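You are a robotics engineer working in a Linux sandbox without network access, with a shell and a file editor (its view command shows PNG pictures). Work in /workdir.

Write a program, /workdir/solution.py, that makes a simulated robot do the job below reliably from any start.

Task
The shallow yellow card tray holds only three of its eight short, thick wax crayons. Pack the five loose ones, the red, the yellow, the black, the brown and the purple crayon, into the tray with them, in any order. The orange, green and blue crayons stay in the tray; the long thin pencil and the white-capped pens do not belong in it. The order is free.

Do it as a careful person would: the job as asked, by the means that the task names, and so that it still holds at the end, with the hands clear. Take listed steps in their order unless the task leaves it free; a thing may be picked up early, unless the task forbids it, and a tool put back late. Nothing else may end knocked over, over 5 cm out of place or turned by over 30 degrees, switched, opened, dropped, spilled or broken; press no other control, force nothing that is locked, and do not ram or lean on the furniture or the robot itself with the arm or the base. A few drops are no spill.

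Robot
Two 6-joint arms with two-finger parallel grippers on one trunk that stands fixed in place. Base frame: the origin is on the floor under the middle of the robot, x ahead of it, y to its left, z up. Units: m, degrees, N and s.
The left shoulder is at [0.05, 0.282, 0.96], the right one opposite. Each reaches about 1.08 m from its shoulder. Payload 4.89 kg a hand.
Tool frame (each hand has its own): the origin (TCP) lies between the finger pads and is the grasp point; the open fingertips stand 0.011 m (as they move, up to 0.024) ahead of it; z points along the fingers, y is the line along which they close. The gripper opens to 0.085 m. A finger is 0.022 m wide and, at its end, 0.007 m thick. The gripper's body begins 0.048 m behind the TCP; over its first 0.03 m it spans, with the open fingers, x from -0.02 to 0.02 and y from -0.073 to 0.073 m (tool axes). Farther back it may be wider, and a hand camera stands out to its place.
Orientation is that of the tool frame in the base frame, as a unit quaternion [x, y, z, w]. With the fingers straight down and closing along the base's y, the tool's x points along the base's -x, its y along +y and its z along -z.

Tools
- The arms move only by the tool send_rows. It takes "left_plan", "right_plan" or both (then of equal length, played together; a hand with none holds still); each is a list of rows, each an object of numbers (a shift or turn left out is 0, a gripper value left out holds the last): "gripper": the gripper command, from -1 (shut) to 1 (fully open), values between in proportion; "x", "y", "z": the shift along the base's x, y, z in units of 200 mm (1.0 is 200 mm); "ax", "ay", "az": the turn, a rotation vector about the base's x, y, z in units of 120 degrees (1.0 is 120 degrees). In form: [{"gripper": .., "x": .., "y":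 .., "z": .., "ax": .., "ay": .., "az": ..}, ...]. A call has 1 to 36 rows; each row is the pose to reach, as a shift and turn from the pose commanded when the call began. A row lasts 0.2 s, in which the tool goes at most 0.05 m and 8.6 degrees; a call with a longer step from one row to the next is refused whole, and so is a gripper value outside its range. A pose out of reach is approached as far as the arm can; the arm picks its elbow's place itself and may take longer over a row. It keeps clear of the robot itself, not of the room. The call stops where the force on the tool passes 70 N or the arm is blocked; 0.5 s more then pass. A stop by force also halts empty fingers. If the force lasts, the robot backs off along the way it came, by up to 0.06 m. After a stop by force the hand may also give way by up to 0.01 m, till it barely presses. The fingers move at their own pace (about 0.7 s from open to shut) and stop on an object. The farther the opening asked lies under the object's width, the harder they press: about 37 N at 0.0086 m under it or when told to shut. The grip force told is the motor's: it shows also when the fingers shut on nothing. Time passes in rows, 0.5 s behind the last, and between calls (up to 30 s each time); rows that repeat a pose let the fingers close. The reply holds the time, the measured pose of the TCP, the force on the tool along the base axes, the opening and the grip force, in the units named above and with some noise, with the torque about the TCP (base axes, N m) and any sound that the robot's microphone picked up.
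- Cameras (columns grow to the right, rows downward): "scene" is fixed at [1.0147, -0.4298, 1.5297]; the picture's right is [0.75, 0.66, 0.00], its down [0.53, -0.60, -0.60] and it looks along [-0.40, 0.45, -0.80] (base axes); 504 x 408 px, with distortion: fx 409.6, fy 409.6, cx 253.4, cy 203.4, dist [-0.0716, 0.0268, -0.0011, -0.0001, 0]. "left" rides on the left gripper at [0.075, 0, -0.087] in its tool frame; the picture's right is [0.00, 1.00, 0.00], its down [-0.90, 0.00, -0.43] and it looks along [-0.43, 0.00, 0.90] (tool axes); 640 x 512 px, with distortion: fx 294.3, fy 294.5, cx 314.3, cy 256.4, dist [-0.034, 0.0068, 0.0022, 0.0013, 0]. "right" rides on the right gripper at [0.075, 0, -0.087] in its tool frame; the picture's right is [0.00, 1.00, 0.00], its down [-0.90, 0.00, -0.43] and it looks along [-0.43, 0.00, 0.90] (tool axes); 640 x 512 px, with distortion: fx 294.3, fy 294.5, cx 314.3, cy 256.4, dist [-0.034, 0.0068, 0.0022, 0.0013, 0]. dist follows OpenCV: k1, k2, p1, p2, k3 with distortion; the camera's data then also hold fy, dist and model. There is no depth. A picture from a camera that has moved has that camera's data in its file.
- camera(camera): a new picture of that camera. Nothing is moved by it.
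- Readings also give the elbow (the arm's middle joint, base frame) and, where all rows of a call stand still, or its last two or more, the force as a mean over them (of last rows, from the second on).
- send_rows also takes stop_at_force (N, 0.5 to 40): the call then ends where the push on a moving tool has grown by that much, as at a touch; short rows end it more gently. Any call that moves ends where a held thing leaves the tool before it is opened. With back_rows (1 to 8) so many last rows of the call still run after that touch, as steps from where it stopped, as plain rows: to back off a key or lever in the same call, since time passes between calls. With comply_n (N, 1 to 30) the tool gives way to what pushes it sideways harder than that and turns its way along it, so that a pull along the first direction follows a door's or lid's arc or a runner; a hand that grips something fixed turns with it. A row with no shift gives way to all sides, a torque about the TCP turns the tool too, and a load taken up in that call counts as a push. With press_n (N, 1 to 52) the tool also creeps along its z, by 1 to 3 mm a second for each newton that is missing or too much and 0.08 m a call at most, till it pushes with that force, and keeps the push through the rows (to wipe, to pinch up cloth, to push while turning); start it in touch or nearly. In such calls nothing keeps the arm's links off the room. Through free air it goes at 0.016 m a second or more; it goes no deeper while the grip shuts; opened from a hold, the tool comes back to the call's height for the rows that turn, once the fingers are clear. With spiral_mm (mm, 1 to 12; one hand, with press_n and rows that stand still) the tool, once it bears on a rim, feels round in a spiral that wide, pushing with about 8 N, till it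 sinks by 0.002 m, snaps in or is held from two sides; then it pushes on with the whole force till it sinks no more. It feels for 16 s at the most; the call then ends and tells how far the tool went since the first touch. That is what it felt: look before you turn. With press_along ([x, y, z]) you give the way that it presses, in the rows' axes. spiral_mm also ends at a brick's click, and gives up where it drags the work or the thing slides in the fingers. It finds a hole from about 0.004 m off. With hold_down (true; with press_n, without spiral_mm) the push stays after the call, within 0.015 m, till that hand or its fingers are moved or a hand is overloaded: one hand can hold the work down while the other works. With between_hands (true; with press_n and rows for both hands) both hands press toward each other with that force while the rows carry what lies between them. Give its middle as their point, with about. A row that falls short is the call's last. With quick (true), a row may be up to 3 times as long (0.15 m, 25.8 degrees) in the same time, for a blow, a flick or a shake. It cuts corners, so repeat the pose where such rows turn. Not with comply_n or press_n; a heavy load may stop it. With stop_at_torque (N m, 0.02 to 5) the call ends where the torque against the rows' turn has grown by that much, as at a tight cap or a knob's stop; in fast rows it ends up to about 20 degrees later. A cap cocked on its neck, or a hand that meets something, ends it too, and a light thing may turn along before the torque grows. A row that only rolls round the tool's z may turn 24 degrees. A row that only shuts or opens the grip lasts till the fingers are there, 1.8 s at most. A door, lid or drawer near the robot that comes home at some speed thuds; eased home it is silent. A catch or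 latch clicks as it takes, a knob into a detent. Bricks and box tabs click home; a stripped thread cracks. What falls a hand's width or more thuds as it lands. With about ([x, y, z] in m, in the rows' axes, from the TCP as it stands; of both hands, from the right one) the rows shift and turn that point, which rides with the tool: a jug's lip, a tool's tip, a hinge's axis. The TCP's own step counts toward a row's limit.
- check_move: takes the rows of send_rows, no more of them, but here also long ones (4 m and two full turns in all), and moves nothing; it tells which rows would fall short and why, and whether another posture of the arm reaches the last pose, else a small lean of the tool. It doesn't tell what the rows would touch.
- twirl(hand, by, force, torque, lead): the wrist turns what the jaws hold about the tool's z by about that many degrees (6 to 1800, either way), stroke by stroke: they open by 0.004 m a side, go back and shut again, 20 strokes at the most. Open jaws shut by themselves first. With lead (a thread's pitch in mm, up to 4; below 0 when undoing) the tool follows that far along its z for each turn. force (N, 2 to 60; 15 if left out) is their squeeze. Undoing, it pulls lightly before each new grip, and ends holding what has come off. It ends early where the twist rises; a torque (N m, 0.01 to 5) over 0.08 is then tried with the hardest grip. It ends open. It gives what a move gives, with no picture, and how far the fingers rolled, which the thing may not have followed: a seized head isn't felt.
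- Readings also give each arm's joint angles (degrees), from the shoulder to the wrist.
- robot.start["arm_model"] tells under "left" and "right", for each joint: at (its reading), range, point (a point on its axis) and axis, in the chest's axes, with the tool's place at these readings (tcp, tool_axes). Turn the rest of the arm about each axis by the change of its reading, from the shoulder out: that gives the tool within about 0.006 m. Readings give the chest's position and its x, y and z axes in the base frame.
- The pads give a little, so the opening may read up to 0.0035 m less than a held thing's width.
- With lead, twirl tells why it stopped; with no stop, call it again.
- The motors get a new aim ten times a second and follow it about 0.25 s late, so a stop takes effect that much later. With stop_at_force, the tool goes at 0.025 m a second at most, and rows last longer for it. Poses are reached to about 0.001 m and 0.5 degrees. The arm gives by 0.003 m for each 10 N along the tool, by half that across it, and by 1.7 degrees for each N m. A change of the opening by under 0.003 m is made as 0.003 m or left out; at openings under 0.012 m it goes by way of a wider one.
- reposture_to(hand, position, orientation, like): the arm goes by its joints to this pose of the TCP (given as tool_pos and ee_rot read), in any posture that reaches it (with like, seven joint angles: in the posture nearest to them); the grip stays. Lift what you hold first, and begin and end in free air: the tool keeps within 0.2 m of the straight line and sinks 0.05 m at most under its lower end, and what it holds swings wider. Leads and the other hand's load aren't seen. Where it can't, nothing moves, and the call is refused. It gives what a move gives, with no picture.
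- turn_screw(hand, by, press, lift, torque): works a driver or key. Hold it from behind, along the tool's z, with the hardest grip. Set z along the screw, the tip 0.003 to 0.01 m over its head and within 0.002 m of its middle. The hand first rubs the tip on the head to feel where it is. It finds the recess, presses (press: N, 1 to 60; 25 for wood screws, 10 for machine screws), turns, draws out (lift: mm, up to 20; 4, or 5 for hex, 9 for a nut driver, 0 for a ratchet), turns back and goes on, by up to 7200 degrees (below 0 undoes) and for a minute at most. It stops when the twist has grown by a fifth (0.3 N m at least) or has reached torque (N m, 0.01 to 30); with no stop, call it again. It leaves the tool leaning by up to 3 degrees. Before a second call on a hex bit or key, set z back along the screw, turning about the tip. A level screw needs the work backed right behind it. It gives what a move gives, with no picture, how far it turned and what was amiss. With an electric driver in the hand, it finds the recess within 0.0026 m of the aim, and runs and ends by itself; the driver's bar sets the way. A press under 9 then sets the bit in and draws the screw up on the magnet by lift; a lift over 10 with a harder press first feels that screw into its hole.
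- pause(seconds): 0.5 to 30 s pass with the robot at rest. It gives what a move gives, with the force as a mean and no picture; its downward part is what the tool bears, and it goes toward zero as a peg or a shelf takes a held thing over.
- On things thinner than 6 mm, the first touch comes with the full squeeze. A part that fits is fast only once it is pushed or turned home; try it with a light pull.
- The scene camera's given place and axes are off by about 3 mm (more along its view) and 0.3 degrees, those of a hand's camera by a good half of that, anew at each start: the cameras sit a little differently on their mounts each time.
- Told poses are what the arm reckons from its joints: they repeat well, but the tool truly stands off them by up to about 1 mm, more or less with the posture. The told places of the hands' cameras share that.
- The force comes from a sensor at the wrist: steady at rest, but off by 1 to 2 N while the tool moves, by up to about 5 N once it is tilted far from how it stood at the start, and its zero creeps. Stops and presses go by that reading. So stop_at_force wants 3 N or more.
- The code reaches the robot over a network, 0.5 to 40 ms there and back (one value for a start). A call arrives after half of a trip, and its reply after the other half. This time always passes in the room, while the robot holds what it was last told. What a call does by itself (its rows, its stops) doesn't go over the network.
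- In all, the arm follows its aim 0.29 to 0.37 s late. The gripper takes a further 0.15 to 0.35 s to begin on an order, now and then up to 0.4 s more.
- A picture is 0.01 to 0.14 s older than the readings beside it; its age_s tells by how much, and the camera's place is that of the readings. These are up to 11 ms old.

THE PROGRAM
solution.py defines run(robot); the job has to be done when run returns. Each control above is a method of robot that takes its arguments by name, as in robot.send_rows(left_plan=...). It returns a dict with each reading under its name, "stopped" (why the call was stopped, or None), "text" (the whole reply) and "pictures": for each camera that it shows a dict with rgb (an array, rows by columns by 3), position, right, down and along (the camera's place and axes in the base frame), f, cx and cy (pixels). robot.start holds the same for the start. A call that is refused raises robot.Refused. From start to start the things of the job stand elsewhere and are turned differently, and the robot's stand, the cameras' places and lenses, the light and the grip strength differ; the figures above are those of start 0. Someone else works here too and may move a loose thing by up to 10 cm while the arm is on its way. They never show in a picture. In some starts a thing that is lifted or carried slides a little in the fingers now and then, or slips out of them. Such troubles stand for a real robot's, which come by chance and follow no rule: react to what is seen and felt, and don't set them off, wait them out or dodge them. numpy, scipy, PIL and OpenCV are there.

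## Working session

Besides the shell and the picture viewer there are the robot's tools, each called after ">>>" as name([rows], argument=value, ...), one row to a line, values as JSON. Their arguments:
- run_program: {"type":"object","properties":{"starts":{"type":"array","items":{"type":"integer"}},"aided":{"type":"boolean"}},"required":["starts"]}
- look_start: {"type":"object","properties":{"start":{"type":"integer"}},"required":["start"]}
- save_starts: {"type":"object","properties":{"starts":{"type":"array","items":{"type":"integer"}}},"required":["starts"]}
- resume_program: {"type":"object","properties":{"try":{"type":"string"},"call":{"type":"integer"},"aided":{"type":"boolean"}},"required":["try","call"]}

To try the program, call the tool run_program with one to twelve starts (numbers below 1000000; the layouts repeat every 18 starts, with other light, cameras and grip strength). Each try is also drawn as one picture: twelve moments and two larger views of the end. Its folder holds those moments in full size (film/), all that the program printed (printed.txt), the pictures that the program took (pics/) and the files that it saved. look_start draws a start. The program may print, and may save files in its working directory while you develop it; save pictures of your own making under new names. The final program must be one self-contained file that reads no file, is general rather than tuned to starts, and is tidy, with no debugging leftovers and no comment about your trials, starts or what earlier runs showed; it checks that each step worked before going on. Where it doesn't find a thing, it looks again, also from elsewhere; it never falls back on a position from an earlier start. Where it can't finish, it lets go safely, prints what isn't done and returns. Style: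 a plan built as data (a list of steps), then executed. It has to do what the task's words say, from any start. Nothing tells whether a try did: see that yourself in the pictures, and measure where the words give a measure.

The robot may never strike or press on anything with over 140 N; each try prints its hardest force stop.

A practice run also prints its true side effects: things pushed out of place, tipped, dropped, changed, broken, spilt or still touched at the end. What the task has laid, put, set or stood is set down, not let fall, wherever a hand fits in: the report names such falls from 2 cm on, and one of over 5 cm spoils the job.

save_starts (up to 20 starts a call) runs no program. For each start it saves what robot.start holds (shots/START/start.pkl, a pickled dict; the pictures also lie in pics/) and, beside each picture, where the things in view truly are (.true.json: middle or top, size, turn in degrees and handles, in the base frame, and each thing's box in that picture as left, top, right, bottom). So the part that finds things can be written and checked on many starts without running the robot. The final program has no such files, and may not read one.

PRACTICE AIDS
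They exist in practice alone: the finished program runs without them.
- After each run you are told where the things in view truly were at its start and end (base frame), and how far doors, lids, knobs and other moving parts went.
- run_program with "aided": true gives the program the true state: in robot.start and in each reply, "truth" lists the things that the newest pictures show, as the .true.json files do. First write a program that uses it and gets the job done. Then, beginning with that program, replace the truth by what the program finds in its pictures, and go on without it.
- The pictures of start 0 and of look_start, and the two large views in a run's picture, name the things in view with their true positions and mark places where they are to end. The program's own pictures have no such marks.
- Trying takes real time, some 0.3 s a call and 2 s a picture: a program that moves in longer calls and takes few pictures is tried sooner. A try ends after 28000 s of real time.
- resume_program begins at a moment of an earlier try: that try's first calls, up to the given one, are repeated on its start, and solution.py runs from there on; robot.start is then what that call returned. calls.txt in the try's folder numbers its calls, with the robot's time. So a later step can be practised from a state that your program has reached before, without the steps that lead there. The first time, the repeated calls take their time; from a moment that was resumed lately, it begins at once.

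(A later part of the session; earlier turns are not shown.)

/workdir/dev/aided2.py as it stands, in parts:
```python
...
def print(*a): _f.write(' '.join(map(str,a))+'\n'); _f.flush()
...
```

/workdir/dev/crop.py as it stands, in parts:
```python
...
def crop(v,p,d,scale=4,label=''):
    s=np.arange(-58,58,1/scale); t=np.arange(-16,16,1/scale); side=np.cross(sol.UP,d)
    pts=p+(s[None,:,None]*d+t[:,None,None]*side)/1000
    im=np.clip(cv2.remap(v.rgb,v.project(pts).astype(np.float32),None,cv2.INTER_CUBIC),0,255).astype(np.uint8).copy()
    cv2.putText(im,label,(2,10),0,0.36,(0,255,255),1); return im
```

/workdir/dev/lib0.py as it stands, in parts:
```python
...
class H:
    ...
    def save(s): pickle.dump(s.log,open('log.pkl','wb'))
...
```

View /workdir/dev/m.png

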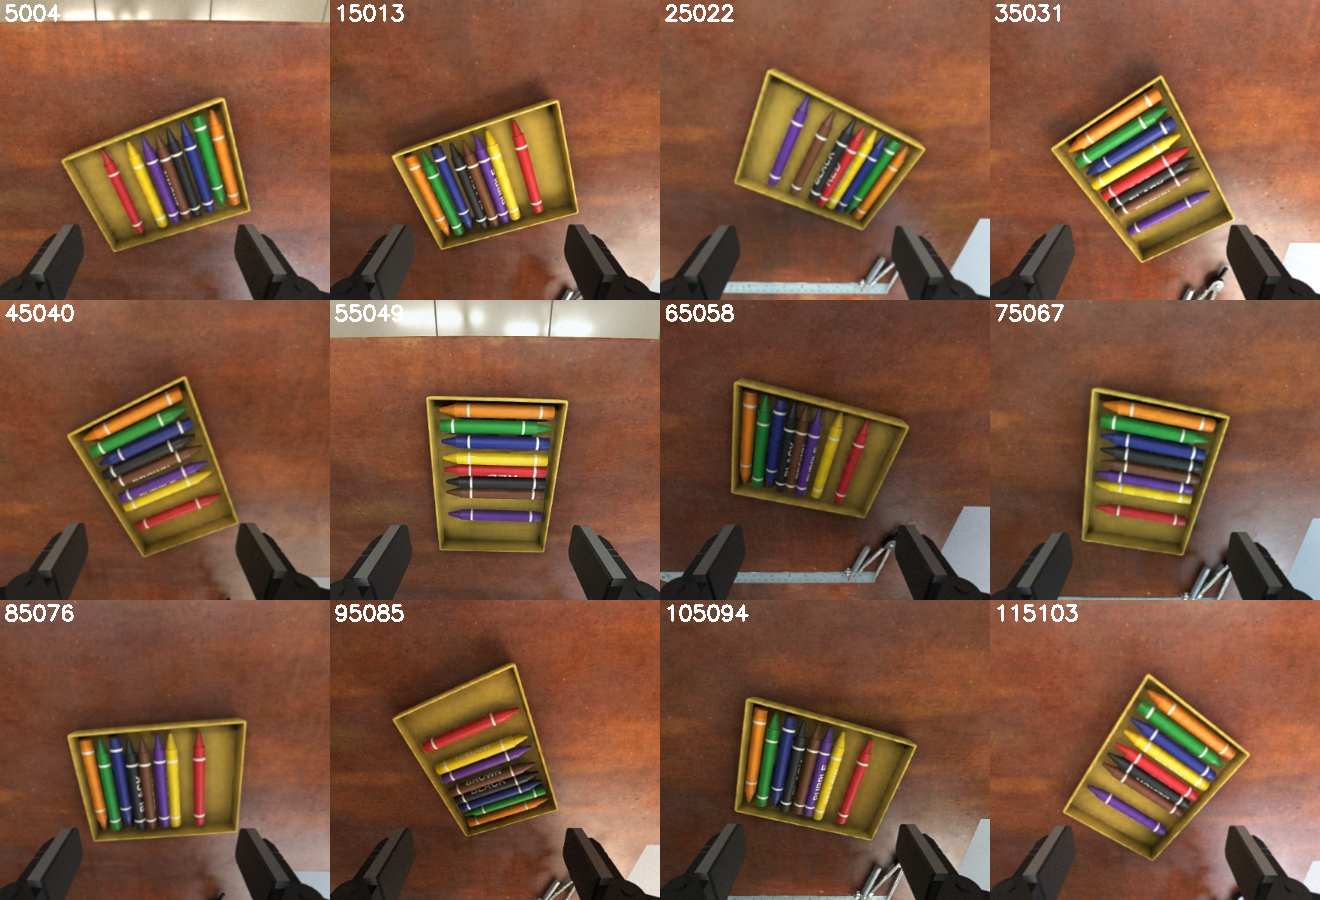

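>>> run_program(starts=[125112,135121,145130,155139,165148,175157])

```text
start 125112: the program ran to its end; ended at 260 s after 172 calls; force stops 0; side effects: none; picture: runs/019_start125112/film.png
truly, at the start (base frame, m): wax crayon middle [0.8, 0.25, 0.765], turned -90.0 degrees; crayon tray inside top [0.774, 0.028, 0.762], turned -69.0 degrees; wax crayon middle [0.8, 0.18, 0.765], turned -90.0 degrees; wax crayon middle [0.8, -0.08, 0.765], turned -90.0 degrees; wax crayon middle [0.8, -0.15, 0.765], turned -90.0 degrees; wax crayon middle [0.8, -0.22, 0.765], turned -90.0 degrees; wax crayon middle [0.753, 0.082, 0.767], turned -69.0 degrees; wax crayon middle [0.758, 0.071, 0.767], turned 111.0 degrees; wax crayon middle [0.761, 0.059, 0.767], turned -69.0 degrees; crayon tray middle [0.774, 0.028, 0.769], turned -69.0 degrees; compass head middle [0.981, 0.149, 0.765], turned to 11.8 degrees (shut 0.0, open 48.0); medium paper disc middle [0.97, -0.325, 0.76], its own corners [[0.943, -0.313, 0.76], [0.957, -0.353, 0.76], [0.997, -0.338, 0.76], [0.983, -0.298, 0.76]], 100% lying open; large paper disc middle [0.975, -0.235, 0.76], its own corners [[0.947, -0.207, 0.76], [0.947, -0.263, 0.76], [1.003, -0.263, 0.76], [1.004, -0.207, 0.76]], 100% lying open; small paper disc middle [0.965, -0.397, 0.76], its own corners [[0.945, -0.396, 0.76], [0.963, -0.417, 0.76], [0.985, -0.399, 0.76], [0.967, -0.377, 0.76]], 100% lying open; right table drawer middle [0.856, -0.26, 0.665], slid to 0.0 (shut 0.0, open 0.3)
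truly, at the end (base frame, m): wax crayon middle [0.771, 0.04, 0.767], turned 111.0 degrees; crayon tray inside top [0.774, 0.028, 0.762], turned -69.0 degrees; wax crayon middle [0.765, 0.049, 0.767], turned 111.0 degrees; wax crayon middle [0.774, 0.025, 0.767], turned -69.0 degrees; wax crayon middle [0.778, 0.015, 0.767], turned 111.0 degrees; wax crayon middle [0.787, -0.008, 0.767], turned -69.0 degrees
truly, parts that move: compass head turns from 0 (shut) to 48 (open) degrees: 11.8 at the start, 11.8 to 11.8 on the way, 11.8 at the end; right table drawer slides from 0 (shut) to 300 (open) mm: 0 at the start, 0 to 0 on the way, 0 at the end; compass needle leg turns from 6 (shut) to 90 (open) degrees: 23.6 at the start, 23.6 to 23.6 on the way, 23.6 at the end; compass clamp nut turns from 0 (shut) to 180 (open) degrees: 0 at the start, 0 to 0 on the way, 0 at the end
All eight crayons lie in the tray.

start 135121: the program ran to its end; ended at 264 s after 171 calls; force stops 0; side effects: none; picture: runs/019_start135121/film.png
truly, at the start (base frame, m): wax crayon middle [0.8, 0.3, 0.765], turned -90.0 degrees; crayon tray inside top [0.775, 0.109, 0.762], turned -30.0 degrees; wax crayon middle [0.8, 0.23, 0.765], turned -90.0 degrees; wax crayon middle [0.8, -0.03, 0.765], turned -90.0 degrees; wax crayon middle [0.8, -0.1, 0.765], turned -90.0 degrees; wax crayon middle [0.8, -0.17, 0.765], turned -90.0 degrees; wax crayon middle [0.725, 0.138, 0.767], turned -30.0 degrees; wax crayon middle [0.735, 0.132, 0.767], turned 150.0 degrees; wax crayon middle [0.745, 0.126, 0.767], turned -30.0 degrees; crayon tray middle [0.775, 0.109, 0.769], turned -30.0 degrees
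truly, at the end (base frame, m): wax crayon middle [0.803, 0.093, 0.767], turned -31.0 degrees; crayon tray inside top [0.775, 0.109, 0.762], turned -30.0 degrees; wax crayon middle [0.784, 0.104, 0.767], turned -30.0 degrees; wax crayon middle [0.755, 0.12, 0.767], turned 150.0 degrees; wax crayon middle [0.765, 0.115, 0.767], turned -30.0 degrees; wax crayon middle [0.774, 0.109, 0.767], turned -30.0 degrees; wax crayon middle [0.725, 0.138, 0.767], turned -30.0 degrees; wax crayon middle [0.735, 0.132, 0.767], turned 150.0 degrees; wax crayon middle [0.746, 0.126, 0.767], turned -30.0 degrees
truly, parts that move: compass head turns from 0 (shut) to 48 (open) degrees: 11.8 at the start, 11.8 to 11.8 on the way, 11.8 at the end; compass needle leg turns from 6 (shut) to 90 (open) degrees: 23.6 at the start, 23.6 to 23.6 on the way, 23.6 at the end; compass clamp nut turns from 0 (shut) to 180 (open) degrees: 0 at the start, 0 to 0 on the way, 0 at the end; left table drawer slides from 0 (shut) to 300 (open) mm: 0 at the start, 0 to 0 on the way, 0 at the end; right table drawer slides from 0 (shut) to 300 (open) mm: 0 at the start, 0 to 0 on the way, 0 at the end; silver safety pin point turns from 0 (shut) to 28 (open) degrees: 0 at the start, 0 to 0 on the way, 0 at the end
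All eight crayons lie in the tray.

start 145130: the program ran to its end; ended at 287 s after 178 calls; force stops 0; side effects: none; picture: runs/019_start145130/film.png
truly, at the start (base frame, m): wax crayon middle [0.85, 0.25, 0.765], turned -90.0 degrees; crayon tray inside top [0.758, 0.035, 0.762], turned -168.0 degrees; wax crayon middle [0.85, 0.18, 0.765], turned -90.0 degrees; wax crayon middle [0.85, -0.08, 0.765], turned -90.0 degrees; wax crayon middle [0.85, -0.15, 0.765], turned -90.0 degrees; wax crayon middle [0.85, -0.22, 0.765], turned -90.0 degrees; crayon tray middle [0.758, 0.035, 0.769], turned -168.0 degrees; wax crayon middle [0.791, 0.042, 0.767], turned -168.0 degrees; wax crayon middle [0.803, 0.044, 0.767], turned 12.0 degrees; wax crayon middle [0.815, 0.047, 0.767], turned -168.0 degrees
truly, at the end (base frame, m): wax crayon middle [0.77, 0.038, 0.767], turned -168.0 degrees; crayon tray inside top [0.758, 0.035, 0.762], turned -168.0 degrees; wax crayon middle [0.78, 0.039, 0.767], turned -168.0 degrees; wax crayon middle [0.759, 0.035, 0.767], turned 12.0 degrees; wax crayon middle [0.747, 0.033, 0.767], turned -169.0 degrees; wax crayon middle [0.725, 0.028, 0.767], turned -169.0 degrees
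truly, parts that move: compass head turns from 0 (shut) to 48 (open) degrees: 11.8 at the start, 11.8 to 11.8 on the way, 11.8 at the end; compass needle leg turns from 6 (shut) to 90 (open) degrees: 23.6 at the start, 23.6 to 23.6 on the way, 23.6 at the end; right table drawer slides from 0 (shut) to 300 (open) mm: 0 at the start, 0 to 0 on the way, 0 at the end; left table drawer slides from 0 (shut) to 300 (open) mm: 0 at the start, 0 to 0 on the way, 0 at the end; compass clamp nut turns from 0 (shut) to 180 (open) degrees: 0 at the start, 0 to 0 on the way, 0 at the end
All eight crayons lie in the tray.

start 155139: the program ran to its end; ended at 295 s after 182 calls; force stops 0; side effects: none; picture: runs/019_start155139/film.png
truly, at the start (base frame, m): wax crayon middle [0.8, 0.2, 0.765], turned -90.0 degrees; crayon tray inside top [0.753, -0.016, 0.762], turned -106.0 degrees; wax crayon middle [0.8, 0.13, 0.765], turned -90.0 degrees; wax crayon middle [0.8, -0.13, 0.765], turned -90.0 degrees; wax crayon middle [0.8, -0.2, 0.765], turned -90.0 degrees; wax crayon middle [0.8, -0.27, 0.765], turned -90.0 degrees; wax crayon middle [0.768, 0.04, 0.767], turned -106.0 degrees; wax crayon middle [0.766, 0.028, 0.767], turned 74.0 degrees; wax crayon middle [0.762, 0.017, 0.767], turned -106.0 degrees; crayon tray middle [0.753, -0.016, 0.769], turned -106.0 degrees; medium paper disc middle [0.97, -0.375, 0.76], its own corners [[0.943, -0.363, 0.76], [0.957, -0.403, 0.76], [0.997, -0.388, 0.76], [0.983, -0.348, 0.76]], 100% lying open; large paper disc middle [0.975, -0.285, 0.76], its own corners [[0.947, -0.257, 0.76], [0.947, -0.313, 0.76], [1.003, -0.313, 0.76], [1.004, -0.257, 0.76]], 100% lying open; small paper disc middle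 [0.965, -0.447, 0.76], its own corners [[0.945, -0.446, 0.76], [0.963, -0.467, 0.76], [0.985, -0.449, 0.76], [0.967, -0.427, 0.76]], 100% lying open; right table drawer middle [0.856, -0.31, 0.665], slid to 0.0 (shut 0.0, open 0.3); ribbon middle [0.995, -0.523, 0.761], its own corners [[0.937, -0.51, 0.76], [0.939, -0.531, 0.76], [1.052, -0.534, 0.76], [1.05, -0.513, 0.76]], 100% lying open; left table drawer middle [0.856, 0.31, 0.665], slid to 0.0 (shut 0.0, open 0.3)
truly, at the end (base frame, m): wax crayon middle [0.757, -0.006, 0.767], turned -106.0 degrees; crayon tray inside top [0.753, -0.016, 0.762], turned -105.0 degrees; wax crayon middle [0.76, 0.007, 0.767], turned 74.0 degrees; wax crayon middle [0.754, -0.015, 0.767], turned 74.0 degrees; wax crayon middle [0.751, -0.028, 0.767], turned -106.0 degrees; wax crayon middle [0.744, -0.05, 0.767], turned -106.0 degrees
truly, parts that move: right table drawer slides from 0 (shut) to 300 (open) mm: 0 at the start, 0 to 0 on the way, 0 at the end; left table drawer slides from 0 (shut) to 300 (open) mm: 0 at the start, 0 to 0 on the way, 0 at the end; compass head turns from 0 (shut) to 48 (open) degrees: 11.8 at the start, 11.8 to 11.8 on the way, 11.8 at the end; compass needle leg turns from 6 (shut) to 90 (open) degrees: 23.6 at the start, 23.6 to 23.6 on the way, 23.6 at the end; compass clamp nut turns from 0 (shut) to 180 (open) degrees: 0 at the start, 0 to 0 on the way, 0 at the end; silver safety pin point turns from 0 (shut) to 28 (open) degrees: 0 at the start, 0 to 0 on the way, 0 at the end
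All eight crayons lie in the tray.

start 165148: the program ran to its end; ended at 273 s after 172 calls; force stops 0; side effects: none; picture: runs/019_start165148/film.png
truly, at the start (base frame, m): wax crayon middle [0.85, 0.25, 0.765], turned -90.0 degrees; crayon tray inside top [0.776, 0.045, 0.762], turned -108.0 degrees; wax crayon middle [0.85, 0.18, 0.765], turned -90.0 degrees; wax crayon middle [0.85, -0.08, 0.765], turned -90.0 degrees; wax crayon middle [0.85, -0.15, 0.765], turned -90.0 degrees; wax crayon middle [0.85, -0.22, 0.765], turned -90.0 degrees; wax crayon middle [0.791, 0.088, 0.767], turned 72.0 degrees; wax crayon middle [0.794, 0.1, 0.767], turned -108.0 degrees; wax crayon middle [0.787, 0.077, 0.767], turned -108.0 degrees; crayon tray middle [0.776, 0.045, 0.769], turned -108.0 degrees; right table drawer middle [0.906, -0.26, 0.665], slid to 0.0 (shut 0.0, open 0.3)
truly, at the end (base frame, m): wax crayon middle [0.765, 0.009, 0.767], turned -108.0 degrees; crayon tray inside top [0.776, 0.045, 0.762], turned -108.0 degrees; wax crayon middle [0.771, 0.032, 0.767], turned -108.0 degrees; wax crayon middle [0.783, 0.067, 0.767], turned 71.0 degrees; wax crayon middle [0.78, 0.056, 0.767], turned 71.0 degrees; wax crayon middle [0.777, 0.047, 0.767], turned 71.0 degrees
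truly, parts that move: right table drawer slides from 0 (shut) to 300 (open) mm: 0 at the start, 0 to 0 on the way, 0 at the end; compass head turns from 0 (shut) to 48 (open) degrees: 11.8 at the start, 11.8 to 11.8 on the way, 11.8 at the end; compass needle leg turns from 6 (shut) to 90 (open) degrees: 23.6 at the start, 23.6 to 23.6 on the way, 23.6 at the end; compass clamp nut turns from 0 (shut) to 180 (open) degrees: 0 at the start, 0 to 0 on the way, 0 at the end; left table drawer slides from 0 (shut) to 300 (open) mm: 0 at the start, 0 to 0 on the way, 0 at the end; silver safety pin point turns from 0 (shut) to 28 (open) degrees: 0 at the start, 0 to 0 on the way, 0 at the end
All eight crayons lie in the tray.

start 175157: the program ran to its end; ended at 302 s after 179 calls; force stops 0; side effects: none; picture: runs/019_start175157/film.png
truly, at the start (base frame, m): wax crayon middle [0.85, 0.25, 0.765], turned -90.0 degrees; crayon tray inside top [0.912, 0.016, 0.762], turned 74.0 degrees; wax crayon middle [0.85, 0.18, 0.765], turned -90.0 degrees; wax crayon middle [0.85, -0.08, 0.765], turned -90.0 degrees; wax crayon middle [0.85, -0.15, 0.765], turned -90.0 degrees; wax crayon middle [0.85, -0.22, 0.765], turned -90.0 degrees; small paper disc middle [1.015, -0.397, 0.76], its own corners [[0.995, -0.396, 0.76], [1.013, -0.417, 0.76], [1.035, -0.399, 0.76], [1.017, -0.377, 0.76]], 100% lying open; medium paper disc middle [1.02, -0.325, 0.76], its own corners [[0.993, -0.313, 0.76], [1.007, -0.353, 0.76], [1.047, -0.338, 0.76], [1.033, -0.298, 0.76]], 100% lying open; right table drawer middle [0.906, -0.26, 0.665], slid to 0.0 (shut 0.0, open 0.3); large paper disc middle [1.025, -0.235, 0.76], its own corners [[0.997, -0.207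, 0.76], [0.997, -0.263, 0.76], [1.053, -0.263, 0.76], [1.054, -0.207, 0.76]], 100% lying open; ribbon middle [1.045, -0.473, 0.761], its own corners [[0.987, -0.46, 0.76], [0.989, -0.481, 0.76], [1.102, -0.484, 0.76], [1.1, -0.463, 0.76]], 100% lying open; ribbon middle [1.05, -0.525, 0.761], its own corners [[0.994, -0.509, 0.76], [0.995, -0.53, 0.76], [1.106, -0.541, 0.76], [1.106, -0.519, 0.76]], 100% lying open; wax crayon middle [0.897, -0.04, 0.767], turned 74.0 degrees
truly, at the end (base frame, m): wax crayon middle [0.919, 0.048, 0.767], turned -106.0 degrees; crayon tray inside top [0.912, 0.015, 0.762], turned 74.0 degrees; wax crayon middle [0.914, 0.027, 0.767], turned -106.0 degrees; wax crayon middle [0.905, -0.007, 0.767], turned 75.0 degrees; wax crayon middle [0.91, 0.004, 0.767], turned -106.0 degrees; wax crayon middle [0.911, 0.016, 0.767], turned -105.0 degrees
truly, parts that move: right table drawer slides from 0 (shut) to 300 (open) mm: 0 at the start, 0 to 0 on the way, 0 at the end; compass head turns from 0 (shut) to 48 (open) degrees: 11.8 at the start, 11.8 to 11.8 on the way, 11.8 at the end; compass clamp nut turns from 0 (shut) to 180 (open) degrees: 0 at the start, 0 to 0 on the way, 0 at the end; compass needle leg turns from 6 (shut) to 90 (open) degrees: 23.6 at the start, 23.6 to 23.6 on the way, 23.6 at the end
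All eight crayons lie in the tray.
```

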